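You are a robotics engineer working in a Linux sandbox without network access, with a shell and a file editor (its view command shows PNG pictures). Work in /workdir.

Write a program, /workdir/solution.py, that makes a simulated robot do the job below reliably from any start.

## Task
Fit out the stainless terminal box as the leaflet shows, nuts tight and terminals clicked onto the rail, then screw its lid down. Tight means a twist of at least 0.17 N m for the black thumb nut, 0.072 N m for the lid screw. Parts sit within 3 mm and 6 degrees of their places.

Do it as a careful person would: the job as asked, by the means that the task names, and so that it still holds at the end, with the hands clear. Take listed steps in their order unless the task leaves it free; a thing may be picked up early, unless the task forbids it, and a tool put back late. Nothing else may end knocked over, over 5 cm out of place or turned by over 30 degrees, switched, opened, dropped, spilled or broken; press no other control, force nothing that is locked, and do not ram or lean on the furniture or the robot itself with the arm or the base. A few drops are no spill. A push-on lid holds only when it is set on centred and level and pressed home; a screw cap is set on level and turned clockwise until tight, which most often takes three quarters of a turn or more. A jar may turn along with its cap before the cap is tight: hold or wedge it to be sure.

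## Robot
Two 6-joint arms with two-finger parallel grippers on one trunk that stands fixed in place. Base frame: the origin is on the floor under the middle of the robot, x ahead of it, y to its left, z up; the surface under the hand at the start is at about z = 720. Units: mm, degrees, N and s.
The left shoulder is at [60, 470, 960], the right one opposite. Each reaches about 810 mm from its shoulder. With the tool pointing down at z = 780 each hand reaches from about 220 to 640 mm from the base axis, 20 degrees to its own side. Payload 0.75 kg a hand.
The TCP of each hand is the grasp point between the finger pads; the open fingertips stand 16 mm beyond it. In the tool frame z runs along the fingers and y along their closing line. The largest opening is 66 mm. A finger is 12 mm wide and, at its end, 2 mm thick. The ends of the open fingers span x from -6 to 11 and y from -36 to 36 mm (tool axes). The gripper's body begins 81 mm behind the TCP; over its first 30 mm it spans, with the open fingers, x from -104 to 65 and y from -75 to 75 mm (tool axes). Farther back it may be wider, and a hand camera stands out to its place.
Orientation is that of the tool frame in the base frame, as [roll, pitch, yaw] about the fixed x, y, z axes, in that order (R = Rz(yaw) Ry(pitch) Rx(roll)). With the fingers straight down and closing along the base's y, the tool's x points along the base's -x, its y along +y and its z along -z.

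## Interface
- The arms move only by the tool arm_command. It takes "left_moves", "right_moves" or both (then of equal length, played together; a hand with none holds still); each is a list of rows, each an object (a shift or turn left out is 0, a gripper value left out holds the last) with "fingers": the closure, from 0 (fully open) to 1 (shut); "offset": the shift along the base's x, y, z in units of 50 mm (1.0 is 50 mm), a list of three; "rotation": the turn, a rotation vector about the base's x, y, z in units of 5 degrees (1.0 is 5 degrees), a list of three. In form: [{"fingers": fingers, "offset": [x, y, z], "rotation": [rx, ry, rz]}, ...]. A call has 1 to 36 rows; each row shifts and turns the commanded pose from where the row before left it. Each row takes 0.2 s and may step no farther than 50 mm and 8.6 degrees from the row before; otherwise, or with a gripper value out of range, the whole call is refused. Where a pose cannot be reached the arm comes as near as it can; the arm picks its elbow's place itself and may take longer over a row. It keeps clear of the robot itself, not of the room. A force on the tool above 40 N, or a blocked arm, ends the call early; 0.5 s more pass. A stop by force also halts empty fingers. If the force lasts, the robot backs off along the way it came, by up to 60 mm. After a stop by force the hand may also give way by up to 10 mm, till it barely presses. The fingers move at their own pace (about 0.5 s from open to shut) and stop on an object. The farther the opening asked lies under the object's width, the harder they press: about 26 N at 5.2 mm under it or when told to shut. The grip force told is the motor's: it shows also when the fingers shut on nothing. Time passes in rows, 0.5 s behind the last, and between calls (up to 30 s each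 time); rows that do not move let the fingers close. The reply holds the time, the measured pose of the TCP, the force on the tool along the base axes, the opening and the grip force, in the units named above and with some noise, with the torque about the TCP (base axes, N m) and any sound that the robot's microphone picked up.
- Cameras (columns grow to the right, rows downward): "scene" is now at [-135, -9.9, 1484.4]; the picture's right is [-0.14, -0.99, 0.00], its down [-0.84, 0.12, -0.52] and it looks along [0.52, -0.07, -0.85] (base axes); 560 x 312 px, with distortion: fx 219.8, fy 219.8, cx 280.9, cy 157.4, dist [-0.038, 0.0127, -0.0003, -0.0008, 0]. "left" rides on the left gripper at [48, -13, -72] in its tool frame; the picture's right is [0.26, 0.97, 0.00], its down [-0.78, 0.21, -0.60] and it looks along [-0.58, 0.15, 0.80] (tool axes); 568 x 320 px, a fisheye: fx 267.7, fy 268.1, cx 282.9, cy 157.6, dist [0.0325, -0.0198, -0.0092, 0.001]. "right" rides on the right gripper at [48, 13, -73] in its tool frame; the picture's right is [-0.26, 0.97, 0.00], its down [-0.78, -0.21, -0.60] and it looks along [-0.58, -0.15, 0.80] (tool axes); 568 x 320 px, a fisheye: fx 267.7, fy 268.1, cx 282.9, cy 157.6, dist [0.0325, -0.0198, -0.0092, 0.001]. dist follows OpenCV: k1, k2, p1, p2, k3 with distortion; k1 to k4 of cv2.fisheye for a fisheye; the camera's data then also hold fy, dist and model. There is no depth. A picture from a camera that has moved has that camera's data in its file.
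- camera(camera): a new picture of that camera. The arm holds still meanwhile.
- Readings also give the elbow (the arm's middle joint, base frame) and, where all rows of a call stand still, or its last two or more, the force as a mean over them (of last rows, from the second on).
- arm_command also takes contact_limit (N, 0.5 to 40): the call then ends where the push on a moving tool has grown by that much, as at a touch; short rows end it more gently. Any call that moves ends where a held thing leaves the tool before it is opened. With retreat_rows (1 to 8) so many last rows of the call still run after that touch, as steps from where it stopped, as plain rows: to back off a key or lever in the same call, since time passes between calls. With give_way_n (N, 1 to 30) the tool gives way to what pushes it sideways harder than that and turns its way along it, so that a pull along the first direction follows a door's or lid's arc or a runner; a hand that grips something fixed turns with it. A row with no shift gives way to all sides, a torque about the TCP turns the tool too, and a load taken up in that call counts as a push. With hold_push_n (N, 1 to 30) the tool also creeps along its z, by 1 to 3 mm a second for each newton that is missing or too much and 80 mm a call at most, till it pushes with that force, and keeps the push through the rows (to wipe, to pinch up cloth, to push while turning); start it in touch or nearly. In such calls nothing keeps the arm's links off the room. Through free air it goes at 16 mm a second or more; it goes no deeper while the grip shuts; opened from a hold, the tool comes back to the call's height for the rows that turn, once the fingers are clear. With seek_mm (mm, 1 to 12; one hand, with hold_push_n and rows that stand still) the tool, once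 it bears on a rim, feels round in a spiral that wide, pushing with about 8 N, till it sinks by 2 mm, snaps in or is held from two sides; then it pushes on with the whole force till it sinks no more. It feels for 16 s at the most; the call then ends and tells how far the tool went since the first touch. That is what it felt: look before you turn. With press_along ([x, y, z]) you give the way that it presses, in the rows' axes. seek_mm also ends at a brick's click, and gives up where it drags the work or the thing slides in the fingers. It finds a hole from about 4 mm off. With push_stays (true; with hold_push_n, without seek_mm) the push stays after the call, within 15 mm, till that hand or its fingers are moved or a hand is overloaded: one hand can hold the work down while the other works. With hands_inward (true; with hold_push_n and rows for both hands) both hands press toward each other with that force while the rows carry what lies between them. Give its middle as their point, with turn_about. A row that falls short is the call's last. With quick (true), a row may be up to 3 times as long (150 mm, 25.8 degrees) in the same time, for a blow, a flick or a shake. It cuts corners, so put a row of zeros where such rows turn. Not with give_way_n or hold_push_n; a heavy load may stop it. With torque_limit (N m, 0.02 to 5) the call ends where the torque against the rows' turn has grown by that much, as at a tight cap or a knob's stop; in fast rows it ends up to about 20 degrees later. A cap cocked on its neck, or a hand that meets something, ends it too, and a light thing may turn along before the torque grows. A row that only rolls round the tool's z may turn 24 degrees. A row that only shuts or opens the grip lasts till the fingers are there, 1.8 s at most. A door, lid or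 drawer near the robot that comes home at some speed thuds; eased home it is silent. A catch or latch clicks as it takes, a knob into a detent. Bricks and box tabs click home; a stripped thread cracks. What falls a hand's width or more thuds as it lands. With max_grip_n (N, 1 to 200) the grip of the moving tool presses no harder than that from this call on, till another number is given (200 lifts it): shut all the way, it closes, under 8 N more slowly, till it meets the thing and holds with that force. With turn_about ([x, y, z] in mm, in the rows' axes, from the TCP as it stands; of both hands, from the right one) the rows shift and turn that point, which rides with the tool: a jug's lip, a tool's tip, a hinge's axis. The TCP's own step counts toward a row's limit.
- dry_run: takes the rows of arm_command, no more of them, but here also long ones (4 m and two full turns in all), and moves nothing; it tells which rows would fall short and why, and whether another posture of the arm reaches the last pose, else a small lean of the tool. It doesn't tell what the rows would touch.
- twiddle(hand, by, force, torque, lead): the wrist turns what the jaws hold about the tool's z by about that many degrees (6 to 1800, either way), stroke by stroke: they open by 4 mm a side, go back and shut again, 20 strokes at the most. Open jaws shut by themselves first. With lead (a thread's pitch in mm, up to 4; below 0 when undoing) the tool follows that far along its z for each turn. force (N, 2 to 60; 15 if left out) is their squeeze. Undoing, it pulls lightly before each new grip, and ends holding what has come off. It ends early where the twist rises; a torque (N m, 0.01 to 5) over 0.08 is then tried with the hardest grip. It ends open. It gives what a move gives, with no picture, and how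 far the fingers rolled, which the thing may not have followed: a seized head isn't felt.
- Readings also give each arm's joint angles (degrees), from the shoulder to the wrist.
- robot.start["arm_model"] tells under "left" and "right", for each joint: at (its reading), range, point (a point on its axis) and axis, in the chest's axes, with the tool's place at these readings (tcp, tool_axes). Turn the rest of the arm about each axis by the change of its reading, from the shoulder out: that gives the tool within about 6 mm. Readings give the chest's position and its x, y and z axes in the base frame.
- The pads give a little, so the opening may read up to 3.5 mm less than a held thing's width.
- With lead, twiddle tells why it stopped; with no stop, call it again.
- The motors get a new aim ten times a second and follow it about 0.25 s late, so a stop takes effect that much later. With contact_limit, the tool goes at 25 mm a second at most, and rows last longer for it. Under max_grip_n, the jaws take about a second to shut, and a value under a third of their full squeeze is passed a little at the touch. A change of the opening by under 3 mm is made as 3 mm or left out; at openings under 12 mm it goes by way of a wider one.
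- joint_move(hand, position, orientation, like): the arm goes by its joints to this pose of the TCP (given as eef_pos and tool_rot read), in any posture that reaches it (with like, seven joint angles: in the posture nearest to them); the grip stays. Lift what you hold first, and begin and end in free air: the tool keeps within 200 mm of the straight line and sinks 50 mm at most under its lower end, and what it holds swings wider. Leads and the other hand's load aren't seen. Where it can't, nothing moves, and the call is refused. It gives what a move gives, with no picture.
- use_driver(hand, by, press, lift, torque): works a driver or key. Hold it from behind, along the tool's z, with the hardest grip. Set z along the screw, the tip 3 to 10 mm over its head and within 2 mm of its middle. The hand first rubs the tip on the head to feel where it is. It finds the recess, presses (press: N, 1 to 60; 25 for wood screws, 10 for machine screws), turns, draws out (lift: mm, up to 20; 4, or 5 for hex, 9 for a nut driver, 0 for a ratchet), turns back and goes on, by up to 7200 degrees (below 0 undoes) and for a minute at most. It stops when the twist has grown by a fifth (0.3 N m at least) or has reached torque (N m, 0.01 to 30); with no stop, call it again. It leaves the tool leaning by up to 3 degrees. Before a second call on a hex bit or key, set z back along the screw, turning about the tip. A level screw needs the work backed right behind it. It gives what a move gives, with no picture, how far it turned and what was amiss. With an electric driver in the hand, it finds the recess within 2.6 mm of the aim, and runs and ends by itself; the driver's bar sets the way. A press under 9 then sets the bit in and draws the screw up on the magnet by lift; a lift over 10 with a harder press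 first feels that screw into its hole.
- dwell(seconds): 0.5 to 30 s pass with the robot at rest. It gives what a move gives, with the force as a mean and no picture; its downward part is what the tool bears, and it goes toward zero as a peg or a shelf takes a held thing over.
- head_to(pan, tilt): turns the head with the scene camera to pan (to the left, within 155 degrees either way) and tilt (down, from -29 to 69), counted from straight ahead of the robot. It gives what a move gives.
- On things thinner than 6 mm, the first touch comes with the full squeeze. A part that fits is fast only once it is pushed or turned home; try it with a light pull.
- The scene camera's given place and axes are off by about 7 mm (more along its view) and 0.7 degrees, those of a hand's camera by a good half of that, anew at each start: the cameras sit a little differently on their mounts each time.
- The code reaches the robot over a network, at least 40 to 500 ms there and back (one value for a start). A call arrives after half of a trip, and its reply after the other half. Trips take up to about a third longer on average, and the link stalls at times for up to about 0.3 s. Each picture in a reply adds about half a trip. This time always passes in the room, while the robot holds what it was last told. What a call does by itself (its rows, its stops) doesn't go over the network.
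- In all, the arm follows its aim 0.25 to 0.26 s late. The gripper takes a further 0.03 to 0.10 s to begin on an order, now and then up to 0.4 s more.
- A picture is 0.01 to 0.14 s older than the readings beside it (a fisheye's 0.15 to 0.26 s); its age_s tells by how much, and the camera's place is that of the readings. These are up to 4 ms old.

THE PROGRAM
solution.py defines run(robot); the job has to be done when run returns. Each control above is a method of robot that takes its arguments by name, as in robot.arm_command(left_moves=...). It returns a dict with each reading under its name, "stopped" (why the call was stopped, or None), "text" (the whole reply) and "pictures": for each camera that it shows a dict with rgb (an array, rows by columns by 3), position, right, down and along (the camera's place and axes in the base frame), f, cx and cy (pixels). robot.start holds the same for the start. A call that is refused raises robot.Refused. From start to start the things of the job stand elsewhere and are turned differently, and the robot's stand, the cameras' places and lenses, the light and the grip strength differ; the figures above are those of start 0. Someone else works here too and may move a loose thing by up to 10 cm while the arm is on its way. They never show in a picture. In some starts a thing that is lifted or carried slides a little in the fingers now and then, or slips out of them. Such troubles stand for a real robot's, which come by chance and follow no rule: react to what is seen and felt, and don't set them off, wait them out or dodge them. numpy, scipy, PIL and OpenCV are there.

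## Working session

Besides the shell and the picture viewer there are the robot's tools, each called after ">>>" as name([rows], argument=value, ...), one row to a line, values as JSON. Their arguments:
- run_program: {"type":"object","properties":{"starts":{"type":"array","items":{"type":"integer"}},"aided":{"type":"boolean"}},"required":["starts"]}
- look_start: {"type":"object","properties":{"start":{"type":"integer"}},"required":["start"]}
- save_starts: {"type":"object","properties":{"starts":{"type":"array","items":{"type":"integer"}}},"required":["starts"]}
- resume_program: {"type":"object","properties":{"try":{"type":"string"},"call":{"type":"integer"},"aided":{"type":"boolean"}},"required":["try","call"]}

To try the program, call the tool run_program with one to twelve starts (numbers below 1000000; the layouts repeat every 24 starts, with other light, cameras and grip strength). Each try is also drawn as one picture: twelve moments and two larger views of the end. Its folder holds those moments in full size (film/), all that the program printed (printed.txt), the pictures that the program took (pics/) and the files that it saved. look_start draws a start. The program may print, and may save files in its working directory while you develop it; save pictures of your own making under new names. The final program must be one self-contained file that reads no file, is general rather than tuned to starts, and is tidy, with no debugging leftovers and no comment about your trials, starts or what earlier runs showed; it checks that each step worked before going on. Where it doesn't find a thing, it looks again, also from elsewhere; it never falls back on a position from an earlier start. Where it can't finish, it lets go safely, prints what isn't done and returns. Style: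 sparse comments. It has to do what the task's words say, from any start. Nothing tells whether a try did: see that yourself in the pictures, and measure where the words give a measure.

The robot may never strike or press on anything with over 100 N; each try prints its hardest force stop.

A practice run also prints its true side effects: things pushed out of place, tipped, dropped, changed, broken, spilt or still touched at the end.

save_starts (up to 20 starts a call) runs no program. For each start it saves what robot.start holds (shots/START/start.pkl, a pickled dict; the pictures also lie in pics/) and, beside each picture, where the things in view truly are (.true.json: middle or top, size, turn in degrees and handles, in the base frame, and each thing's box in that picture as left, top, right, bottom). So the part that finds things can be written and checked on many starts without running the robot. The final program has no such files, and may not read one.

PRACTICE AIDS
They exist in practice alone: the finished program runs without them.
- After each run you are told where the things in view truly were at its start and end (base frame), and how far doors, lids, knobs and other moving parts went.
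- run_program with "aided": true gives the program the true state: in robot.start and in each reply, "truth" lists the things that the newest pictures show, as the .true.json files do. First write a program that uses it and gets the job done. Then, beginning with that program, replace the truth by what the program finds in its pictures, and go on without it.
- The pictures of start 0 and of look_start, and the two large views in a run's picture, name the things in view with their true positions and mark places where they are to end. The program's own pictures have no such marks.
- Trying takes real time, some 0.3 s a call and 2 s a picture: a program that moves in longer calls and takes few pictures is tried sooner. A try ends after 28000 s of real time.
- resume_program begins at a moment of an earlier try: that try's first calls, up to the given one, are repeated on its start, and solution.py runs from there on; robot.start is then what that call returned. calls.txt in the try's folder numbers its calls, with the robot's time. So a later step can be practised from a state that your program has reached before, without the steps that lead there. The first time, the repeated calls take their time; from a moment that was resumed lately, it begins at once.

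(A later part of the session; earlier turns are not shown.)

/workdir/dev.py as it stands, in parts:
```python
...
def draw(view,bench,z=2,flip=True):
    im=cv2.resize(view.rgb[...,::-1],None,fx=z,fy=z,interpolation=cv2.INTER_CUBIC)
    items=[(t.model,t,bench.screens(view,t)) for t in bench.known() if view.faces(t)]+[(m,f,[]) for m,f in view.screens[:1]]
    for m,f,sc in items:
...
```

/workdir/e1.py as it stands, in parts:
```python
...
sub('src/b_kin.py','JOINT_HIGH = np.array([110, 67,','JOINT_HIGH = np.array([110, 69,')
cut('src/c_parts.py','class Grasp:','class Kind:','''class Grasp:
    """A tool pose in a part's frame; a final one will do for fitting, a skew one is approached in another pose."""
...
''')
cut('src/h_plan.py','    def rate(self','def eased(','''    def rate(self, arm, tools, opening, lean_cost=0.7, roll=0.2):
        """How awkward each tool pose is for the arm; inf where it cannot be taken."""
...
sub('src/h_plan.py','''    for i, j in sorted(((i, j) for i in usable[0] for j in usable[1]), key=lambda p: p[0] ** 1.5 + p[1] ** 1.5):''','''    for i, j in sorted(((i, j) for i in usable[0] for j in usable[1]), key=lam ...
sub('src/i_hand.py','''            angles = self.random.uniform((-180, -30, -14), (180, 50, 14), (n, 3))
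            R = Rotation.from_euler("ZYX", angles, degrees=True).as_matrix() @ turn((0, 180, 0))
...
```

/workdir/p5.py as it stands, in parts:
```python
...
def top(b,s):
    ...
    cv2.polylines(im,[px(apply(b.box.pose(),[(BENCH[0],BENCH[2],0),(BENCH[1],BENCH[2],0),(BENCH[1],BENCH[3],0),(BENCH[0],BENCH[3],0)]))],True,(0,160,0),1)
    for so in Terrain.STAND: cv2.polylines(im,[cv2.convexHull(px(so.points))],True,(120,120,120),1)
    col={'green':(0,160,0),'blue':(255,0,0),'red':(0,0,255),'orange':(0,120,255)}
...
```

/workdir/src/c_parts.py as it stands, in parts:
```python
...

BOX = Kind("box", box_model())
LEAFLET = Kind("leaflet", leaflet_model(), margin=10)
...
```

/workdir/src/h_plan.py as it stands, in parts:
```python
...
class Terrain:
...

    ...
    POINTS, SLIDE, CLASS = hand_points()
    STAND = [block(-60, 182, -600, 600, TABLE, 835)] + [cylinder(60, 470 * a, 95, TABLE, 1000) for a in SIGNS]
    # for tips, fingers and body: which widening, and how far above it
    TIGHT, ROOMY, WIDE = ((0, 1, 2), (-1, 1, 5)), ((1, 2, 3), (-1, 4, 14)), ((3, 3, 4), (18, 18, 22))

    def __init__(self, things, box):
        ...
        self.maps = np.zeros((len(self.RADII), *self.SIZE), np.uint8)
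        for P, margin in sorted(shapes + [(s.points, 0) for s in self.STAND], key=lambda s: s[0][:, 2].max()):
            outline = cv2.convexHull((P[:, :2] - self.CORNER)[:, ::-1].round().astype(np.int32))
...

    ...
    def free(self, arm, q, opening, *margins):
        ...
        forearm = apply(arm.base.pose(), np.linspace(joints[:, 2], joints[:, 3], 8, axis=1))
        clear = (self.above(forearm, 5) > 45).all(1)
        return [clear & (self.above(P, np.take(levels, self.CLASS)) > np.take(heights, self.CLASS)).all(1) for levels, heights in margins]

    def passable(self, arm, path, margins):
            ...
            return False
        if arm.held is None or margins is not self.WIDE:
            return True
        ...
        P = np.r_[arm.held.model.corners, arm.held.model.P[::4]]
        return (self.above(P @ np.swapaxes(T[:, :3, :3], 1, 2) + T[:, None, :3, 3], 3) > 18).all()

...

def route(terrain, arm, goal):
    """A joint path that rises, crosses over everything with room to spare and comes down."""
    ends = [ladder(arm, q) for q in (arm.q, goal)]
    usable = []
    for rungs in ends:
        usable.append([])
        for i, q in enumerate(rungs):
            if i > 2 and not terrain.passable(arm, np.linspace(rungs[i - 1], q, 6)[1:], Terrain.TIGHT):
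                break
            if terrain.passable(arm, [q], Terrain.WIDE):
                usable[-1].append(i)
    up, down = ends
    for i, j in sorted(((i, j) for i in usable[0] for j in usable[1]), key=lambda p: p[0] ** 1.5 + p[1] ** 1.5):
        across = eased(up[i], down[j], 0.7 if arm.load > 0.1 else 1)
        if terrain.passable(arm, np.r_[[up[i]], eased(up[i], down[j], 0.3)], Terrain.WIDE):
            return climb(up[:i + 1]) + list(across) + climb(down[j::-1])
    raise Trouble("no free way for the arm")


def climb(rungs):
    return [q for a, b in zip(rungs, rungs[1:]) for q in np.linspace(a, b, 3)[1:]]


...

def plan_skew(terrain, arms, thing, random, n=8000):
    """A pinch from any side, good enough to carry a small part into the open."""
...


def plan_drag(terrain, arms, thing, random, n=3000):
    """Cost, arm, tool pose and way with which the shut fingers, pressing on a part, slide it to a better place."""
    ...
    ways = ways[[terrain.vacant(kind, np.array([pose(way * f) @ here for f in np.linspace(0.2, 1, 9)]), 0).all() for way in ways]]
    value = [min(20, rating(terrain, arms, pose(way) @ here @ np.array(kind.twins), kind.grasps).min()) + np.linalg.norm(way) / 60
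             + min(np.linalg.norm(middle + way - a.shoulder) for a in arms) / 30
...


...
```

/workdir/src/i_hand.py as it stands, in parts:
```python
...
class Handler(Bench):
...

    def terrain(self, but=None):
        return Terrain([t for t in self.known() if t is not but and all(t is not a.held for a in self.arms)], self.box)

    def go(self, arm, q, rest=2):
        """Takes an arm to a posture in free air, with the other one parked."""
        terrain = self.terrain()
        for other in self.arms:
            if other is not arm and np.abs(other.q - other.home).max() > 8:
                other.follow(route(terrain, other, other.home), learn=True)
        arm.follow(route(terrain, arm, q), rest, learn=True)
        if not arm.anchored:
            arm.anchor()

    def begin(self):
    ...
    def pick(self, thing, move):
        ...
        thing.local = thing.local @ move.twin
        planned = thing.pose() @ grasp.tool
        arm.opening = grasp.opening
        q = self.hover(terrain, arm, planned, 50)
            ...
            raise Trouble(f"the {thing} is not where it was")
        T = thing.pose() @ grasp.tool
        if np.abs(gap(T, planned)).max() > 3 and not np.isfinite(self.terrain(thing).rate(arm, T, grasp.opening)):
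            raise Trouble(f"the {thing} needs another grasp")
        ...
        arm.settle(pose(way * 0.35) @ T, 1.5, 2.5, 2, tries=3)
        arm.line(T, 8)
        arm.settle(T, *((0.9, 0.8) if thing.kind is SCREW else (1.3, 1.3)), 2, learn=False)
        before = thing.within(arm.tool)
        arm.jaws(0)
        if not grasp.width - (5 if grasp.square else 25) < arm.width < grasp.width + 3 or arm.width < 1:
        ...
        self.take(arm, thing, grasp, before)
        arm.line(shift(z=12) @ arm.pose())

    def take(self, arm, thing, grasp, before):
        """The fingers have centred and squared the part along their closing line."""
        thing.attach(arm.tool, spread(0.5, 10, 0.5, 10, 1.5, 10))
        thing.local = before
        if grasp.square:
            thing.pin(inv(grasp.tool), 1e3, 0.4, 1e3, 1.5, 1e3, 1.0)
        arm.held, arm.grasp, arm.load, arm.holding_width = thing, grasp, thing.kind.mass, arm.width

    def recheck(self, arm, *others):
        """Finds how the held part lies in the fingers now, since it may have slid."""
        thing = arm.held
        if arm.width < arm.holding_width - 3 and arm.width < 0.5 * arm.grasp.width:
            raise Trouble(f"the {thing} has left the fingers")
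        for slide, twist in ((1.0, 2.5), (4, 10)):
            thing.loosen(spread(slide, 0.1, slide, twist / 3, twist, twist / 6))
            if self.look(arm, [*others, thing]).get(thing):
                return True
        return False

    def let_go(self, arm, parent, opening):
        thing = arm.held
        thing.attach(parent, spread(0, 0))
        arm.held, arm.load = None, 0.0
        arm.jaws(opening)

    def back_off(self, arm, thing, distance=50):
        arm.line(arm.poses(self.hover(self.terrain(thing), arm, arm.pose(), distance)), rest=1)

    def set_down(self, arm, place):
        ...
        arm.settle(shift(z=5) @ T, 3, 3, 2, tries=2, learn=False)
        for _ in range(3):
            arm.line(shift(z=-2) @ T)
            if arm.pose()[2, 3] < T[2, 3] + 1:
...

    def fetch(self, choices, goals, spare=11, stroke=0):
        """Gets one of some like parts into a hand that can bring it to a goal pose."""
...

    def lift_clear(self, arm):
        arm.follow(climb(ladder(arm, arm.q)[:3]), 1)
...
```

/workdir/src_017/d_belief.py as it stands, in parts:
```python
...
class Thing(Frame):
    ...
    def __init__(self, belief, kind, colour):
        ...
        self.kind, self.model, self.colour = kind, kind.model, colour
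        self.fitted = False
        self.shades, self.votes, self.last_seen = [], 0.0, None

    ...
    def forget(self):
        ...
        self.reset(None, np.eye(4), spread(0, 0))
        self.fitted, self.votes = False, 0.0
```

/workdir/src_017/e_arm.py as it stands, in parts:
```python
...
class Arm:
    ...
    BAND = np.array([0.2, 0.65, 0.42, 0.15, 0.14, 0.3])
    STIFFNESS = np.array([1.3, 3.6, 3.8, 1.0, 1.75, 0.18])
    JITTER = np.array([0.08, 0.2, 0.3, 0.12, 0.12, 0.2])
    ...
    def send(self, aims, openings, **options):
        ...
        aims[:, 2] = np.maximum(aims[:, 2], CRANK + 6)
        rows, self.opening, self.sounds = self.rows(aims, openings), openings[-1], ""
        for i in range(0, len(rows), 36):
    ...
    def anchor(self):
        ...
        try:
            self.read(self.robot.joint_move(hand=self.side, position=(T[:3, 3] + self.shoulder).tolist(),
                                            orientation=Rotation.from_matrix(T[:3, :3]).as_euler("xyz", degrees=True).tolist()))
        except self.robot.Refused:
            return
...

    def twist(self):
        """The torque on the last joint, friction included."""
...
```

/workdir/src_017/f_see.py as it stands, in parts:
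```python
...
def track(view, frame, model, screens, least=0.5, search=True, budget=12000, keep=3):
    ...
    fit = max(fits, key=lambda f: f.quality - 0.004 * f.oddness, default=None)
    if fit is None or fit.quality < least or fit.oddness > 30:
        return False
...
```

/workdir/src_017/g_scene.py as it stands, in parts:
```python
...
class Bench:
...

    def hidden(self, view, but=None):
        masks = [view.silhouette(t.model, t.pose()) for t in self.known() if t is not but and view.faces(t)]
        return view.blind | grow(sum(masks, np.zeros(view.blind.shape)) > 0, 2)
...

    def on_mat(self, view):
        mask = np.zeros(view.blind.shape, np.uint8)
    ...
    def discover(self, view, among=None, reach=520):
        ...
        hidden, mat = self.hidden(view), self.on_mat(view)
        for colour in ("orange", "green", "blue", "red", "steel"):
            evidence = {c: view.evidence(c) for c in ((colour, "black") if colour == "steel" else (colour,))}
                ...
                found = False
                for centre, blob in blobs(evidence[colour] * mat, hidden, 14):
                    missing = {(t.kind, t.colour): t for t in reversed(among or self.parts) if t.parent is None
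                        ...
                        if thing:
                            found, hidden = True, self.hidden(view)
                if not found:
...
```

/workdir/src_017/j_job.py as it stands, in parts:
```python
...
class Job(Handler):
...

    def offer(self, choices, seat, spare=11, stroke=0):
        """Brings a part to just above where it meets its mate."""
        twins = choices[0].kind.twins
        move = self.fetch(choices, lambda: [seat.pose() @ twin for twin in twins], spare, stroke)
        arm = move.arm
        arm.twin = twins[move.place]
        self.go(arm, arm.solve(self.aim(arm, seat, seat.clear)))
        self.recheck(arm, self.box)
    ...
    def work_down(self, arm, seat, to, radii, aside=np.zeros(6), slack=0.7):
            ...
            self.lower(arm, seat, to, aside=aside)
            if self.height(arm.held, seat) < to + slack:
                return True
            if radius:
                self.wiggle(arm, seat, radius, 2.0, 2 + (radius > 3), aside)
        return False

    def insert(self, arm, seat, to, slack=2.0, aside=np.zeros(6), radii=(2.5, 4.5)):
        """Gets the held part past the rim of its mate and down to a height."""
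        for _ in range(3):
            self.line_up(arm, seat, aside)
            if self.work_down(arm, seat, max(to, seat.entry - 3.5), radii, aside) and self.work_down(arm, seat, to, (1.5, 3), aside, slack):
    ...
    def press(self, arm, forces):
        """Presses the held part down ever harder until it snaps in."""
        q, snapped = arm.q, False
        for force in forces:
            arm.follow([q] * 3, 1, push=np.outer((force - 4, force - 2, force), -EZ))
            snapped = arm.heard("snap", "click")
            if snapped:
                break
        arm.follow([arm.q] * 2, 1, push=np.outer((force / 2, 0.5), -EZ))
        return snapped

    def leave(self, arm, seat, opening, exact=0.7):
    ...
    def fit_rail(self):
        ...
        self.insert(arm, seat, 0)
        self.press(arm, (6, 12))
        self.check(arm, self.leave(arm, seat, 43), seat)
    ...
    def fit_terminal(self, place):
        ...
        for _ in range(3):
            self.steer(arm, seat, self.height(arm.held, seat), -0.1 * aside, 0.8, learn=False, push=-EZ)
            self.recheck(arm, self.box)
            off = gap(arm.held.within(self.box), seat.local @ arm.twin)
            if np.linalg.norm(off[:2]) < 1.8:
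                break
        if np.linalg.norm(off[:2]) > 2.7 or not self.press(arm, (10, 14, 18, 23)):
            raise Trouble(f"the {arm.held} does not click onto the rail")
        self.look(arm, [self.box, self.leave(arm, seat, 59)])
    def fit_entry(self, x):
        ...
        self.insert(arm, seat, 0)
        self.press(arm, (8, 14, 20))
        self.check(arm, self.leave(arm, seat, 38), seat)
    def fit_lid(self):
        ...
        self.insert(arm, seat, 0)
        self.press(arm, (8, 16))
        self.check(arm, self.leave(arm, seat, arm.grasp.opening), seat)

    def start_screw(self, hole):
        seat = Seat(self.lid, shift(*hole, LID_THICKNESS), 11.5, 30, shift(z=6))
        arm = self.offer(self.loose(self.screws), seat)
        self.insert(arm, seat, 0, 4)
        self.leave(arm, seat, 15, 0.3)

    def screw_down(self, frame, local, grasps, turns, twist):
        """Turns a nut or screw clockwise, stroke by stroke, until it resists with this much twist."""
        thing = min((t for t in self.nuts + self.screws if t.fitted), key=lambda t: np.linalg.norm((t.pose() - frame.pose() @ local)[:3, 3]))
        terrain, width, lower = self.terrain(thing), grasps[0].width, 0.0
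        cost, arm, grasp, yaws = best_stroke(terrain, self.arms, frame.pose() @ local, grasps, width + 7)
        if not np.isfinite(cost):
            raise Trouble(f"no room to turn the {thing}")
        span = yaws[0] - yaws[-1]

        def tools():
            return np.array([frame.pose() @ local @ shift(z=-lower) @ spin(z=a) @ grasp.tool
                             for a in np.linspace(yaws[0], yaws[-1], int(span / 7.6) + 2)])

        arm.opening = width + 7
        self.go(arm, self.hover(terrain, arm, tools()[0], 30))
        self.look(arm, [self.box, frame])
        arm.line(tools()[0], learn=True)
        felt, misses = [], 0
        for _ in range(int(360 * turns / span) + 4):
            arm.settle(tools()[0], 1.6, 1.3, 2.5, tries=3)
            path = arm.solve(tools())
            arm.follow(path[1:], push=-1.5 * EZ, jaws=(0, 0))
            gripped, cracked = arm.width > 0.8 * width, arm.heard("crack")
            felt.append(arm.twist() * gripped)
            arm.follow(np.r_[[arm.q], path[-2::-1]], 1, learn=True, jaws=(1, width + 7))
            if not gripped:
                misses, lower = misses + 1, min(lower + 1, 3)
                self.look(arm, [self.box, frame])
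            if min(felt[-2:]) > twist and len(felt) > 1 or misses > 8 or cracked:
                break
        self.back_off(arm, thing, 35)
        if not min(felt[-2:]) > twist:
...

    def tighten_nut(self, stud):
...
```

View /workdir/v/a.png

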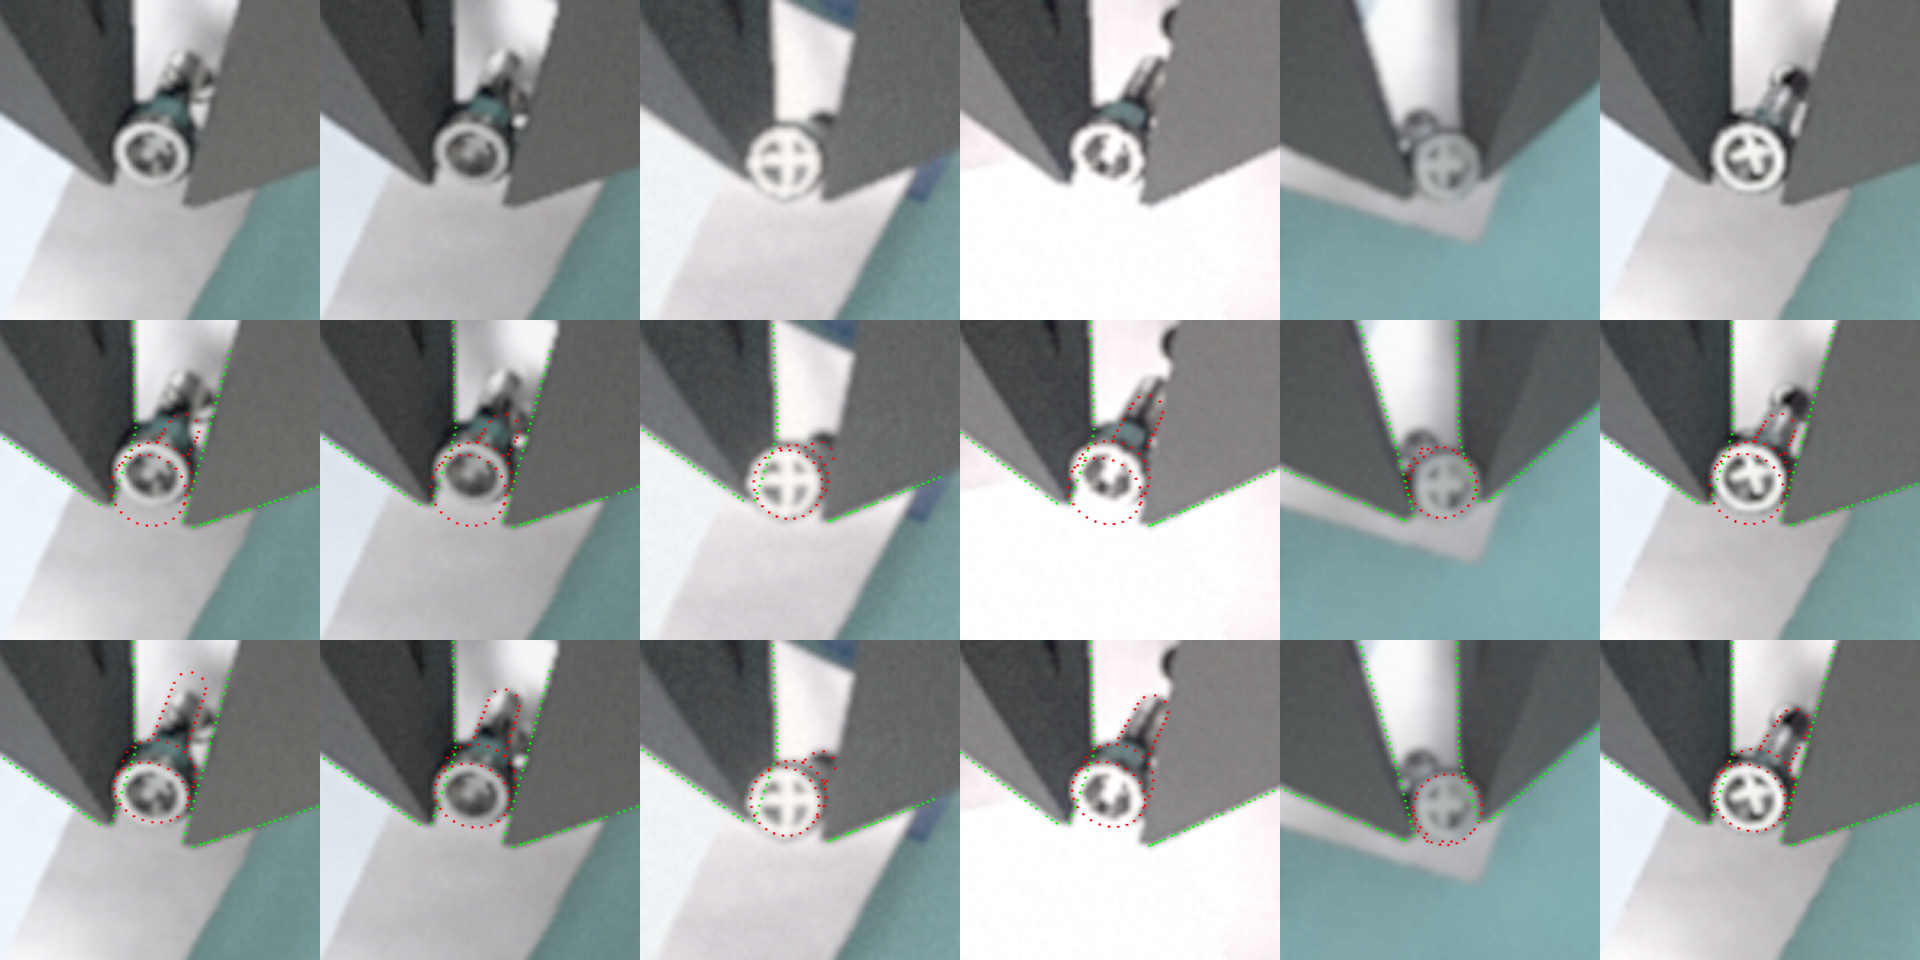

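```bash
cd /workdir && cat > e2.py <<'EOF'
from ed import *
sub('src/h_plan.py',
'clear = (self.above(forearm, 5) > 45).all(1)','clear = ((self.above(forearm, 4) > 45) & (self.above(forearm, 5) > 18)).all(1)',
'if arm.held is None or margins is not self.WIDE:','if arm.held is None or margins is self.TIGHT:',
'+ T[:, None, :3, 3], 3) > 18).all()','+ T[:, None, :3, 3], margins[0][1]) > margins[1][1] + 2).all()',
'def plan_drag(terrain, arms, thing, random, n=3000):','def plan_drag(terrain, arms, thing, random, n=100000):',
'''    STAND = [block(-60, 182, -600, 600, TABLE, 835)] + [cylinder(60, 470 * a, 95, TABLE, 1000) for a in SIGNS]
''','',
'for s in self.STAND]','for s in TRUNK.solids]')
sub('src/c_parts.py','BOX = Kind("box"','TRUNK = Model([block(-60, 182, -600, 600, 785, 835)] + [cylinder(60, 470 * a, 95, 835, 1000) for a in SIGNS], step=200)\nBOX = Kind("box"')
cut('src/h_plan.py','def route(','def climb(','''def route(terrain, arm, goal):
    """A joint path that rises, crosses over everything with room to spare and comes down."""
    up, down = ends = [ladder(arm, q) for q in (arm.q, goal)]
    for margins in (Terrain.WIDE, Terrain.ROOMY):
        usable = []
        for rungs in ends:
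            usable.append([])
            for i, q in enumerate(rungs):
                if i > 2 and not terrain.passable(arm, np.linspace(rungs[i - 1], q, 6)[1:], Terrain.TIGHT):
                    break
                if terrain.passable(arm, [q], margins):
                    usable[-1].append(i)
        for i, j in sorted(((i, j) for i in usable[0] for j in usable[1]), key=lambda p: p[0] ** 1.5 + p[1] ** 1.5):
            if terrain.passable(arm, np.r_[[up[i]], eased(up[i], down[j], 0.3)], margins):
                return climb(up[:i + 1]) + list(eased(up[i], down[j], 0.7 if arm.load > 0.1 else 1)) + climb(down[j::-1])
    raise Trouble("no free way for the arm")


''')
sub('src/h_plan.py','''def plan_skew(''','''def graspable(terrain, arms, kind, T):
    return rating(terrain, arms, T @ np.array(kind.twins), kind.grasps).min()


def plan_skew(''','min(20, rating(terrain, arms, pose(way) @ here @ np.array(kind.twins), kind.grasps).min())','min(20, graspable(terrain, arms, kind, pose(way) @ here))')
sub('src/d_belief.py','        self.fitted = False\n        self.shades','        self.fitted, self.handled, self.turned = False, False, 0.0\n        self.shades',
 'self.fitted, self.votes = False, 0.0','self.fitted, self.votes, self.turned = False, 0.0, 0.0')
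sub('src/e_arm.py','1.0, 1.75, 0.18])','1.0, 1.75, 0.45])',
 'rows, self.opening, self.sounds = self.rows(aims, openings), openings[-1], ""','rows, self.opening = self.rows(aims, openings), openings[-1]',
 '''        try:
            self.read(self.robot.joint_move(hand=self.side, position=(T[:3, 3] + self.shoulder).tolist(),
''','''        try:
            self.read(self.robot.joint_move(hand=self.side, position=(T[:3, 3] + self.shoulder).tolist(), like=list(self.reply[self.side + "_joint angles"]),
''')
sub('src/f_see.py','fit.quality < least or fit.oddness > 30:','fit.quality < least or fit.oddness > 30 + 200 * max(0, fit.quality - 0.65):')
cut('src/g_scene.py','    def on_mat(','        for colour in ("orange"','''    def off_bench(self, view):
        """The pixels outside the mat's outline, and those that show the robot's trunk."""
        mat = np.zeros(view.blind.shape, np.uint8)
        if view.tones[1].any():
            cv2.fillConvexPoly(mat, cv2.convexHull(cv2.findNonZero(view.tones[1].astype(np.uint8))), 1)
        rays = view.rays(view.grid[::4, ::4])
        trunk = np.isfinite(TRUNK.entry(view.eye.pose()[:3, 3], rays.reshape(-1, 3))).reshape(rays.shape[:2])
        return (mat == 0) | (cv2.resize(trunk.astype(np.uint8), tuple(view.size)) > 0)

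    def discover(self, view, among=None, reach=520):
        """Looks for the things whose place is unknown."""
        beyond = self.off_bench(view)
        hidden = beyond | self.hidden(view)
''')
sub('src/g_scene.py','blobs(evidence[colour] * mat, hidden, 14)','blobs(evidence[colour], hidden, 14)','found, hidden = True, self.hidden(view)','found, hidden = True, beyond | self.hidden(view)',
 'def hidden(self, view, but=None):','def hidden(self, view):','if t is not but and view.faces(t)]','if view.faces(t)]')
sub('src/i_hand.py','''    def terrain(self, but=None):
        return Terrain([t for t in self.known() if t is not but and''','''    def terrain(self, *but):
        return Terrain([t for t in self.known() if t not in but and''')
sub('src/i_hand.py','''        planned = thing.pose() @ grasp.tool
''','''        planned = thing.pose() @ grasp.approach
''','''        T = thing.pose() @ grasp.tool
        if np.abs(gap(T, planned)).max() > 3 and not np.isfinite(self.terrain(thing).rate(arm, T, grasp.opening)):''',
'''        T = thing.pose() @ grasp.approach
        if np.abs(gap(T, planned)).max() > 3 and not np.isfinite(self.terrain(thing).rate(arm, T, grasp.opening, roll=0.7)):''',
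'''        arm.line(T, 8)
        arm.settle(T, *((0.9, 0.8) if thing.kind is SCREW else (1.3, 1.3)), 2, learn=False)
        before = thing.within(arm.tool)
''','''        if thing.kind is SCREW:
            self.straddle(arm, thing, grasp)
        else:
            arm.line(T, 8)
            arm.settle(T, 1.3, 1.3, 2, learn=False)
        before = inv(grasp.tool) @ grasp.approach @ thing.within(arm.tool)
''','''        arm.line(shift(z=12) @ arm.pose())

''','''        arm.line(shift(z=12) @ arm.pose())

    def straddle(self, arm, screw, grasp):
        """Sets the fingertips on the table on both sides of a screw's head."""
        arm.line(shift(z=4) @ screw.pose() @ grasp.tool, 8)
        self.look(arm, [screw])
        T = screw.pose() @ grasp.tool
        arm.settle(shift(z=2) @ T, 0.7, 1.5, 2, learn=False)
        arm.follow([arm.toward(T, TIP, np.array([0.5, 0.5, 1, 2, 2, 2]))], 1, push=-0.7 * EZ)
        self.look(arm, [screw])

''','''        arm.held, arm.grasp, arm.load, arm.holding_width = thing, grasp, thing.kind.mass, arm.width
''','''        arm.held, arm.grasp, arm.load, arm.holding_width = thing, grasp, thing.kind.mass, arm.width
        thing.handled = True

    def gauge(self, arm):
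        """Views a held screw against the bare mat, since it may have tilted in the fingers."""
        screw, terrain, n = arm.held, self.terrain(), 3000
        spots = bench_top(self.box.pose(), 15, 50)
        spots = spots[terrain.above(spots, 4) > -2]
        eye = arm.camera.local[:3, 3]
        mark = eye + np.outer(self.random.uniform(150, 240, n), unit(TIP - eye))
        q = arm.solve(tools_at(spots[self.random.integers(len(spots), size=n)], downward(*self.random.uniform((-180, -12, -5), (180, 12, 40), (n, 3)).T), mark))
        q = q[within_range(q)]
        q = q[terrain.free(arm, q, arm.width, Terrain.WIDE)[0]]
        if not len(q):
            raise Trouble(f"no place to view the {screw}")
        self.go(arm, q[(np.abs(q - arm.q).max(1) + 20 * strain(q)).argmin()])
        screw.loosen(spread(1.3, 0.1, 1.3, 1, 7, 1))
        if not self.look(arm, [screw]).get(screw):
            raise Trouble(f"the {screw} lies badly in the fingers")

''','''        for slide, twist in ((1.0, 2.5), (4, 10)):
''','''        for slide, twist in [(0.4, 1)] if thing.kind is SCREW else [(1.0, 2.5), (4, 10)]:
''')
cut('src/i_hand.py','    def fetch(','    def lift_clear(','''    def fetch(self, choices, goals, spare=11):
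        """Gets one of some like parts into a hand that can bring it to a goal pose."""
        for _ in range(9):
            self.locate(choices)
            moves = [(plan(self.terrain(t), self.arms, t, goals(), spare), t) for t in choices if t.parent is not None]
            move, thing = min(moves, key=lambda m: m[0].cost - 50 * m[1].handled)
            if not np.isfinite(move.cost):
                self.free_up(thing, goals(), spare)
                continue
            self.pick(thing, move)
            if move.final:
                return move
            self.set_down(move.arm, move.place)
        raise Trouble(f"no good grasp on the {thing}")

    def free_up(self, thing, goals, spare):
        """Moves a part that cannot be taken to its goal as it lies, or one that is in its way."""
        terrain = self.terrain(thing)
        if self.make_room(thing, goals, spare):
            return
        if np.isfinite(graspable(terrain, self.arms, thing.kind, thing.pose())):
            raise Trouble(f"the {thing} cannot be brought to its place")
        move = plan_skew(terrain, self.arms, thing, self.random) if thing.kind in (TERMINAL, NUT, ENTRY) else None
        if move and np.isfinite(move.cost):
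            self.pick(thing, move)
            self.set_down(move.arm, move.place)
        else:
            self.drag(thing)

    def make_room(self, thing, goals, spare):
        others = [t for t in self.parts if t.parent is self.world and t is not thing and t.kind is not SCREW]
        for other in sorted(others, key=lambda t: np.linalg.norm(t.middle() - thing.middle()))[:5]:
            move = plan(self.terrain(thing, other), self.arms, thing, goals, spare)
            if np.isfinite(move.cost):
                terrain = self.terrain(other)
                stages = terrain.stages(other.kind, 30, 40)
                for T in [thing.pose()] + [move.place] * (not move.final):
                    stages = stages[np.linalg.norm(stages[:, :3, 3] - T[:3, 3], axis=1) > (thing.model.radius + other.model.radius) / 2 + 70]
                away = plan(terrain, self.arms, other, stages, 11) if len(stages) else None
                if away and np.isfinite(away.cost):
                    self.pick(other, away)
                    self.set_down(away.arm, stages[away.place] if away.final else away.place)
                    return True
        return False

    def drag(self, thing):
        terrain, middle = self.terrain(thing), thing.middle()
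        cost, arm, T, way = plan_drag(terrain, self.arms, thing, self.random)
        if not np.isfinite(cost):
            raise Trouble(f"the {thing} is out of reach")
        arm.jaws(0)
        self.go(arm, self.hover(terrain, arm, T, 35))
        self.look(arm, [thing])
        if thing.parent is None or np.linalg.norm(thing.middle() - middle) > 12:
            raise Trouble(f"the {thing} is not where it was")
        T = pose(thing.middle() - middle) @ T
        arm.line(shift(z=4) @ T, learn=True)
        arm.settle(shift(z=4) @ T, 2, 2, 3, tries=2, learn=False)
        path = arm.solve(np.array([pose(way * f) @ T for f in np.r_[0, 0, 0, np.linspace(0, 1, 14)]]))
        arm.follow(path, 2, push=-4 * EZ + np.outer(np.arange(len(path)) > 3, 2 * unit(way)))
        arm.follow([arm.q], 1)
        thing.local = pose(way) @ thing.local
        self.back_off(arm, thing)
        thing.forget()

''')
sub('src/j_job.py','''    def offer(self, choices, seat, spare=11, stroke=0):''','''    def offer(self, choices, seat, spare=11):''','for twin in twins], spare, stroke)','for twin in twins], spare)',
'''        arm.twin = twins[move.place]
''','''        arm.twin, arm.sounds = twins[move.place], ""
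        if arm.held.kind is SCREW:
            self.gauge(arm)
''','''    def insert(self, arm, seat, to, slack=2.0, aside=np.zeros(6), radii=(2.5, 4.5)):
        """Gets the held part past the rim of its mate and down to a height."""
        for _ in range(3):
''','''    def insert(self, arm, seat, to, slack=2.0, aside=np.zeros(6), radii=(2.5, 4.5), tries=3):
        """Gets the held part past the rim of its mate and down to a height."""
        for _ in range(tries):
''','''            if self.height(arm.held, seat) < to + slack:
                return True
            if radius:
                self.wiggle(arm, seat, radius, 2.0, 2 + (radius > 3), aside)''','''            if self.height(arm.held, seat) < to + slack or arm.snapped():
                return True
            if radius:
                self.wiggle(arm, seat, radius, 1.0 if arm.held.kind is SCREW else 2.0, 2 + (radius > 3), aside)''',
'''        q, snapped = arm.q, False
        for force in forces:
            arm.follow([q] * 3, 1, push=np.outer((force - 4, force - 2, force), -EZ))
            snapped = arm.heard("snap", "click")
            if snapped:
                break
        arm.follow([arm.q] * 2, 1, push=np.outer((force / 2, 0.5), -EZ))
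        return snapped
''','''        q = arm.q
        for force in forces:
            arm.follow([q] * 3, 1, push=np.outer((force - 4, force - 2, force), -EZ))
            if arm.snapped():
                break
        arm.follow([arm.q] * 2, 1, push=np.outer((force / 2, 0.5), -EZ))
''','''-0.1 * aside, 0.8, learn=False, push=-EZ)''','''-0.1 * aside, 0.8, tries=2, learn=False, push=-EZ)''',
'''            if np.linalg.norm(off[:2]) < 1.8:
                break
        if np.linalg.norm(off[:2]) > 2.7 or not self.press(arm, (10, 14, 18, 23)):
''','''            if np.linalg.norm(off[:2]) < 1.8 or arm.snapped():
                break
        if np.linalg.norm(off[:2]) < 2.7 and not arm.snapped():
            self.press(arm, (10, 14, 18, 23))
        if not arm.snapped():
''','''        for _ in range(3):
            self.steer(arm, seat, self.height''','''        for _ in range(4):
            self.steer(arm, seat, self.height''','self.press(arm, (6, 12))','self.press(arm, (6, 10))','self.press(arm, (8, 14, 20))','self.press(arm, (8, 14))','self.press(arm, (8, 16))','self.press(arm, (6, 12))')
cut('src/e_arm.py','    def twist(',None,'''    def snapped(self):
        return "snap" in self.sounds or "click" in self.sounds
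''')
cut('src/j_job.py','    def start_screw(',None,'''    def start_screw(self, hole):
        seat = Seat(self.lid, shift(*hole, LID_THICKNESS), 11.5, 26, shift(z=6))
        arm = self.offer(self.loose(self.screws), seat)
        self.insert(arm, seat, 0, 2.5, radii=(1.8, 3.5), tries=1)
        if not self.recheck(arm, self.lid):
            raise Trouble(f"the {arm.held} has tipped over")
        self.leave(arm, seat, 15, 0.3)

    def fastener(self, frame, local):
        """The nut or screw that was put at this place, if any."""
        place = (frame.pose() @ local)[:3, 3]
        return next((t for t in self.nuts + self.screws if t.fitted and np.linalg.norm(t.pose()[:3, 3] - place) < 20), None)

    def stroke(self, arm, path, bear, twist):
        """Grips, turns and lets go; tells whether the fingers held something, and whether it resisted with the twist."""
        opening, tight = arm.opening, False
        try:
            if twist:
                arm.follow(path[[0] * bear + [0]], 1, push=-1.5 * EZ, jaws=(bear, 0))
                arm.follow(path[1:], push=-1.5 * EZ, torque_limit=twist)
            else:
                arm.follow(np.r_[path[[0] * bear], path[1:]], push=-1.5 * EZ, jaws=(bear, 0))
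        except Trouble as trouble:
            if not twist or "torque" not in str(trouble):
                raise
            tight = True
        gripped = arm.width > 0.8 * (opening - 7)
        if tight:
            arm.jaws(opening)
            arm.anchor()
        back = np.r_[[arm.q], path[np.abs(path - arm.q).sum(1).argmin()::-1]]
        arm.follow(back, 1, push=0.7 * EZ * (bear > 0), learn=not bear, jaws=(1, opening))
        return gripped, tight and gripped

    def screw_down(self, frame, local, grasps, turns, twist, bear):
        """Turns a nut or screw clockwise, stroke by stroke, until it resists with this much twist."""
        thing = self.fastener(frame, local)
        terrain, opening = self.terrain(thing), grasps[0].width + 7
        cost, arm, grasp, yaws = best_stroke(terrain, self.arms, frame.pose() @ local, grasps, opening)
        if not np.isfinite(cost):
            raise Trouble(f"no room to turn the {thing}")
        span = yaws[0] - yaws[-1]

        def tools():
            return np.array([frame.pose() @ local @ spin(z=a) @ grasp.tool for a in np.linspace(yaws[0], yaws[-1], int(span / 7.6) + 2)])

        arm.opening = opening
        self.go(arm, self.hover(terrain, arm, tools()[0], 30))
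        self.look(arm, [self.box, frame])
        arm.line(shift(z=5) @ tools()[0], learn=True)
        stops = misses = 0
        while stops < len(twist) and misses < 4 and thing.turned < 360 * (turns + 3):
            arm.settle(shift(z=bear / 2) @ tools()[0], 1.6, 1.5, 2.5, tries=3, learn=not bear)
            gripped, tight = self.stroke(arm, arm.solve(tools()), bear, twist[stops] * (thing.turned + span > 360 * turns))
            thing.turned, stops, misses = thing.turned + span * gripped, stops + tight, misses + (not gripped)
            if not gripped:
                self.look(arm, [self.box, frame])
        self.back_off(arm, thing, 35)
        if misses == 4 and not thing.turned:
            thing.forget()
        if misses == 4:
            raise Trouble(f"the fingers do not get hold of the {thing}")
        if not stops:
            print(f"A {thing} is turned in as far as the fingers can, but its twist was not felt.")

    def tighten_nut(self, stud):
        if not self.fastener(self.box, shift(*stud, RAIL_FLOOR)):
            self.start_nut(stud)
        self.screw_down(self.box, shift(*stud, RAIL_FLOOR), NUT_TURNING, 5.8, (0.15, 0.2, 0.3, 0.4), 0)

    def tighten_screw(self, hole):
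        if not self.fastener(self.lid, shift(*hole, LID_THICKNESS)):
            self.start_screw(hole)
        self.screw_down(self.lid, shift(*hole, LID_THICKNESS), SCREW_TURNING, 3.3, (0.05, 0.08, 0.12, 0.16), 3)

    def survey(self):
        self.begin()
        self.search(lambda: all(t.parent for t in self.parts), 380)

    def steps(self):
        yield "finding the parts", self.survey
        yield "the mounting plate", self.fit_plate
        yield "the rail", self.fit_rail
        for n, stud in enumerate(STUDS, 1):
            yield f"thumb nut {n}", partial(self.tighten_nut, stud)
        for n, colour in enumerate(ROW):
            yield f"terminal {n + 1} ({colour})", partial(self.fit_terminal, n)
        for n, x in enumerate(NOTCHES, 1):
            yield f"cable entry {n}", partial(self.fit_entry, x)
        yield "the lid", self.fit_lid
        for n, hole in enumerate(LID_HOLES, 1):
            yield f"lid screw {n}", partial(self.start_screw, hole)
        for n, hole in enumerate(LID_HOLES, 1):
            yield f"tightening lid screw {n}", partial(self.tighten_screw, hole)

    def attempt(self, step, tries=6):
        """Does a step, beginning anew after each trouble; tells whether it got done."""
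        for _ in range(tries):
            try:
                if self.box.parent:
                    self.recover()
                step()
                return True
            except (Trouble, self.robot.Refused, ValueError) as trouble:
                print(trouble)
        return False

    def work(self):
        steps = list(self.steps())
        while steps and self.attempt(steps[0][1]):
            steps.pop(0)
        if self.box.parent and not self.attempt(self.park, 3):
            for arm in self.arms:
                arm.jaws(66)
        print("Not done: " + ", ".join(name for name, _ in steps) if steps else "The box is fitted out and closed.")


def run(robot):
    Job(robot).work()
''')
sub('src/i_hand.py','''        terrain = self.terrain()
        for other in self.arms:
            if other is not arm and np.abs(other.q - other.home).max() > 8:
                other.follow(route(terrain, other, other.home), learn=True)
        arm.follow(route(terrain, arm, q), rest, learn=True)
        if not arm.anchored:
            arm.anchor()
''','''        self.park(arm)
        arm.follow(route(self.terrain(), arm, q), rest, learn=True)
        if not arm.anchored:
            arm.anchor()

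    def park(self, but=None):
        for arm in self.arms:
            if arm is not but and np.abs(arm.q - arm.home).max() > 8:
                arm.follow(route(self.terrain(), arm, arm.home), learn=True)
''')
EOF
python e2.py && sh build.sh && sed -i 's/Terrain.STAND/TRUNK.solids/' p5.py && cat > p1c.py <<'EOF'
from p1 import *
class Dry(Job):
    def __init__(s,r): Bench.__init__(s,r); s.random=np.random.default_rng(0); s.txt=''
    def pick(s,t,m):
        t.local=t.local@m.twin; A=t.pose()@m.grasp.approach; s.t=t; t.handled=True
        s.txt+=f"{str(t)[:3]}[{m.cost:.0f}]{m.arm.side[0].upper()}{'' if m.grasp.square else f'*r{np.degrees(np.arcsin(A[2,1])):.0f}/'}{np.degrees(np.arcsin(A[2,0])):.0f} "
    def set_down(s,a,P): s.t.local=P; s.txt+=f'>{P[:2,3].round()} '
    def locate(s,c): pass
    def drag(s,t):
        c,a,T,way=plan_drag(s.terrain(t),s.arms,t,s.random)
        if not np.isfinite(c): raise Trouble(f'no drag {t.middle().round()}')
        s.txt+=f'DRAG{t.middle()[:2].round()}{a.side[0]}{way[:2].round()}c{c:.0f}t{np.degrees(np.arccos(-T[2,2])):.0f} '; t.local=shift(*way)@t.local
def seats(b):
    yield [b.plate],shift(z=22)@spin(x=5),5,shift(z=9)
    yield [b.rail],shift(z=12),11,None
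    for x,y in STUDS: yield b.nuts,shift(x,y,20),7,shift(x,y,13.5)
    for i,c in enumerate(ROW): yield [t for t in b.terminals if t.colour==c],shift(-52+13*i,0,22),11,None
    for x in NOTCHES: yield b.entries,shift(x,-76.25,39.4),11,None
    yield [b.lid],shift(z=66),11,None
for s in map(int,sys.argv[1:]):
    b=staged(s,Dry); t0=time.time(); out=[]
    for ch,L,spare,end in seats(b):
        ch=[t for t in ch if t.parent is not None and not t.fitted]; b.txt=''
        if not ch: continue
        try: b.fetch(ch,lambda:[b.box.pose()@L@w for w in ch[0].kind.twins],spare); th=b.t
        except Trouble as e: b.txt+=f'FAIL {e}'; th=ch[0]
        th.reset(b.box,L if end is None else end,spread(0,0)); th.fitted=True
        if th.kind is NUT:
            c,a,g,y=best_stroke(b.terrain(th),b.arms,th.pose(),NUT_TURNING,31)
            if not y[0]-y[-1]>50 or not c<9: out.append(f'nutstroke {c:.0f} {y[0]-y[-1]}')
        if any(w in b.txt for w in ('FAIL','*','DRAG')) or th.kind.mass>.05 and '>' in b.txt: out.append(b.txt.strip())
    for h in LID_HOLES:
        T=b.lid.pose()@shift(*h,LID_THICKNESS); c,a,g,y=best_stroke(b.terrain(),b.arms,T,SCREW_TURNING,15)
        e=rating(b.terrain(),b.arms,T@shift(z=6)@np.array(ANY_TURN),[g for g in SCREW.grasps if .6<abs(g.tool[2,0])<.88]).min()
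        if not y[0]-y[-1]>50 or not c<9 or not e<9: out.append(f'screw {h} stroke {c:.0f} {y[0]-y[-1]} insert {e:.0f}')
    print(s,round(time.time()-t0),' | '.join(out),flush=True)
EOF
(python p1c.py 0 1 7 10 13 14 > p1b_a.txt 2>&1 &  python p1c.py 19 20 21 22 16 23 > p1b_b.txt 2>&1; wait; cat p1b_a.txt p1b_b.txt)
```

```text
0 32 nutstroke 4 48 | DRAG[613.  12.]l[ 28. 106.]c85t37 cab[11]L-30 >[300. -70.] cab[0]R0
1 43 mou[16]L-5 >[410. 110.] mou[10]R30 | nutstroke 5 36 | DRAG[ 710. -394.]r[-68. -18.]c77t30 whi[18]R10 >[300. -16.] whi[12]L40 >[300.  70.] whi[1]R-10 | lid[7]L-10 >[280.   0.] lid[0]R0
7 31 nutstroke 4 48 | DRAG[595. -35.]r[  -0. -110.]c81t30 blu[22]R-20 >[ 292. -276.] blu[15]R40 >[ 300. -290.] blu[3]R20 | gre[10]R*r0/30 >[310. -57.] gre[19]L-10 >[292. 196.] gre[12]L40 >[300. 210.] gre[1]L10 | DRAG[601.  99.]l[  0. 110.]c76t21 whi[20]L10 >[292. 196.] whi[14]L40 >[300. 210.] whi[3]L10
10 34 nutstroke 4 48 | DRAG[596. -25.]r[ 18. -68.]c84t38 whi[20]R30 >[ 292. -196.] whi[12]R40 >[ 370. -160.] whi[1]R20
13 29 mou[19]L35 >[ 350. -200.] mou[8]R30 | nutstroke inf 180 | lid[20]L0 >[420. 160.] lid[14]R-45 | screw (-108, 63) stroke 8 24 insert 3
14 36 DRAG[269. 423.]l[35.  0.]c66t21 mou[8]L10 | nutstroke 4 48
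19 41 nutstroke 4 48 | DRAG[596. -99.]r[ -0. -70.]c74t24 blu[19]R10 >[ 426. -210.] blu[12]R40 >[ 250. -190.] blu[1]R10
20 36 rai[11]L-5 >[310. 180.] rai[1]L15 | nutstroke 4 48 | cab[11]R*r-29/11 >[300.   0.] cab[0]R0
21 40 rai[0]L0 >[420. 400.] mou[11]L0 >[300.   0.] mou[5]R10 | rai[7]L0 >[300.  69.] rai[1]R15 | nutstroke 8 24 | gre[11]R*r-0/35 >[301. -16.] gre[12]L40 >[300.   0.] gre[0]R10 | cab[3]R*r11/26 >[300.  -0.] cab[0]R0
22 36 DRAG[249. 375.]l[49. 49.]c65t23 mou[9]L15 | nutstroke 4 48 | DRAG[519. -30.]r[  28. -106.]c75t19 thu[0]R10
16 39 rai[15]L-25 >[300. 380.] rai[0]L10 | nutstroke 4 48 | cab[2]L*r11/1 >[260.  59.] cab[7]R0 >[ 290. -100.] cab[1]R-10
23 34 mou[15]L0 >[420. 150.] mou[10]R30 | nutstroke 7 24 | whi[4]R*r-0/11 >[313.  10.] whi[15]R0 >[292.  14.] whi[10]R40 >[300.   0.] whi[0]R0 | lid[9]L-15 >[320. 120.] lid[2]R20
```

```bash
cd /workdir && cat > p9.py <<'EOF'
from p1 import *
for s in (13,21,23,3):
    b=staged(s); Z=spread(0,0); b.plate.reset(b.box,shift(z=9),Z); b.rail.reset(b.box,shift(z=12),Z)
    ter=Terrain(b.known(),b.box); T=b.box.pose()@shift(*STUDS[0],RAIL_FLOOR)
    for arm in b.arms:
      print(s,arm.side)
      for g in low_grip(0,0,22,24):
        if g.tool[1,1]<0: continue
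        row=''
        for a in range(0,360,3):
            U=(T@spin(z=a)@g.tool)[None]; q=arm.solve(U)
            row+=' ' if not within_range(q)[0] else '#' if ter.free(arm,q,31,Terrain.TIGHT)[0][0] else '+' if ter.free(arm,q,29,((0,0,1),(-1,0,2)))[0][0] else '.'
        if row.strip() and (s==13 or '#' in row and s!=3): print(f'{np.degrees(np.arcsin(g.tool[2,0])):4.0f}',row.rstrip())
EOF
python p9.py
```

```text
13 right
 -55                              ...........         ...........
 -50                              ..........          ..........#
 -45                              ............       ...........#
 -40                              .............................#
 -35                                .......................####
 -30                                  .....................##
 -25                                       .............
  25                                                                                                ......       ......
  30                                                                                             ..........     .......+##
  35                                                                                           ............    .............
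  40                                                                                          ..............   ..............
  45                                                                                          ...........        ............
  50                                                                                         ...........           ..........
  55                                                                                          ...........         ...........
13 left
 -55     .......          ......
 -50     ........        .......
 -45      .....................
 -40        .................
 -35             ........
  35                                                                      ....     ....
  40                                                                   ........    .......
  45                                                                  ..........  .........
  50                                                                 .......         .......
  55                                                                 .......          ......
21 right
 -50                               ...........          ........###
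 -45                                ............       .........###
 -40                                ...........................###
 -35                                  .....................######
 -30                                    ...................####
  25                                                                                                  ......       .....#
  30                                                                                               ..........     .....+####
  35 #                                                                                           ............    ............
  40 #.                                                                                         ..............   ............
21 left
 -30 ##++.................................                                                                              ..++#
 -25 ###++...............................                                                                                ++##
 -20 #########+........................                                                                                    ##
 -15   ########....................
  10                                                                    ###+.        .....
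  15                                                            ##########++.        ............
  20                                                          +++#+++++......       ................
23 right
 -50                          ...............           ........###....
 -45                          ...............           ........###....
 -40                          .................       .........#####...
 -35                          .............................############
 -30                          .............................###########
 -25                            ...........................##########
 -20                              ..........................#######
 -15                                  ......................##
  15                                                                                            ...........       ......+####
  20 ###                                                                                     ..............       ......#####
  25 #####                                                                                 .................     .......#####
  30 ######                                                                               ..................     ......+#####
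  35 #.....                                                                               ...................   .............
  40 #.....                                                                               ................        ...........
23 left
3 right
3 left
```

```bash
cd /workdir && cat > p9.py <<'EOF'
from p1 import *
for s in (13,):
    b=staged(s); Z=spread(0,0); b.plate.reset(b.box,shift(z=9),Z); b.rail.reset(b.box,shift(z=12),Z)
    ter=Terrain(b.known(),b.box); T=b.box.pose()@shift(*STUDS[0],RAIL_FLOOR)
    for arm in b.arms:
     for x,fl,op in ((0,24.5,31),(-3,22,31),(3,22,31),(-3,24.5,29),(3,24.5,29)):
      print(s,arm.side,x,fl,op)
      for g in low_grip(x,0,fl,24):
        if g.tool[1,1]<0: continue
        row=''
        for a in range(0,360,3):
            U=(T@spin(z=a)@g.tool)[None]; q=arm.solve(U)
            row+=' ' if not within_range(q)[0] else '#' if ter.free(arm,q,op,Terrain.TIGHT)[0][0] else '+' if ter.free(arm,q,op,((0,0,1),(-1,0,2)))[0][0] else '.'
        if '##' in row: print(f'{np.degrees(np.arcsin(g.tool[2,0])):4.0f}',row.strip())
EOF
python p9.py
```

```text
13 right 0 24.5 31
 -50 ...........          ......#####
 -45 ............       ......######
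 -40 .........................#####
 -35 .......................####
 -30 .....................##
  30 ..........     ........##
  35 ............    .........####
  40 ..............   .........+####
13 right -3 22 31
 -35 ..........................##
  35 ...........    ..........##
  40 ..............   ...........##
13 right 3 22 31
 -50 ..........          .......####
 -45 ............       .......#####
 -40 ........................#####
 -35 ....................+######
 -30 .................+###
13 right -3 24.5 29
 -50 ...........          ........####
 -45 .............       .........###
 -40 ............................###
 -35 ...........................##
  25 .....       .####
  35 ............    ......+.+###
  40 ..............   .........+###
13 right 3 24.5 29
 -55 ..........          .......####
 -50 ..........          .....######
 -45 ............       .....+######
 -40 .....................+#######
 -35 ....................+######
 -30 ................++###
 -25 .......###
  40 ..............   ............##
13 left 0 24.5 31
13 left -3 22 31
13 left 3 22 31
13 left -3 24.5 29
13 left 3 24.5 29
```

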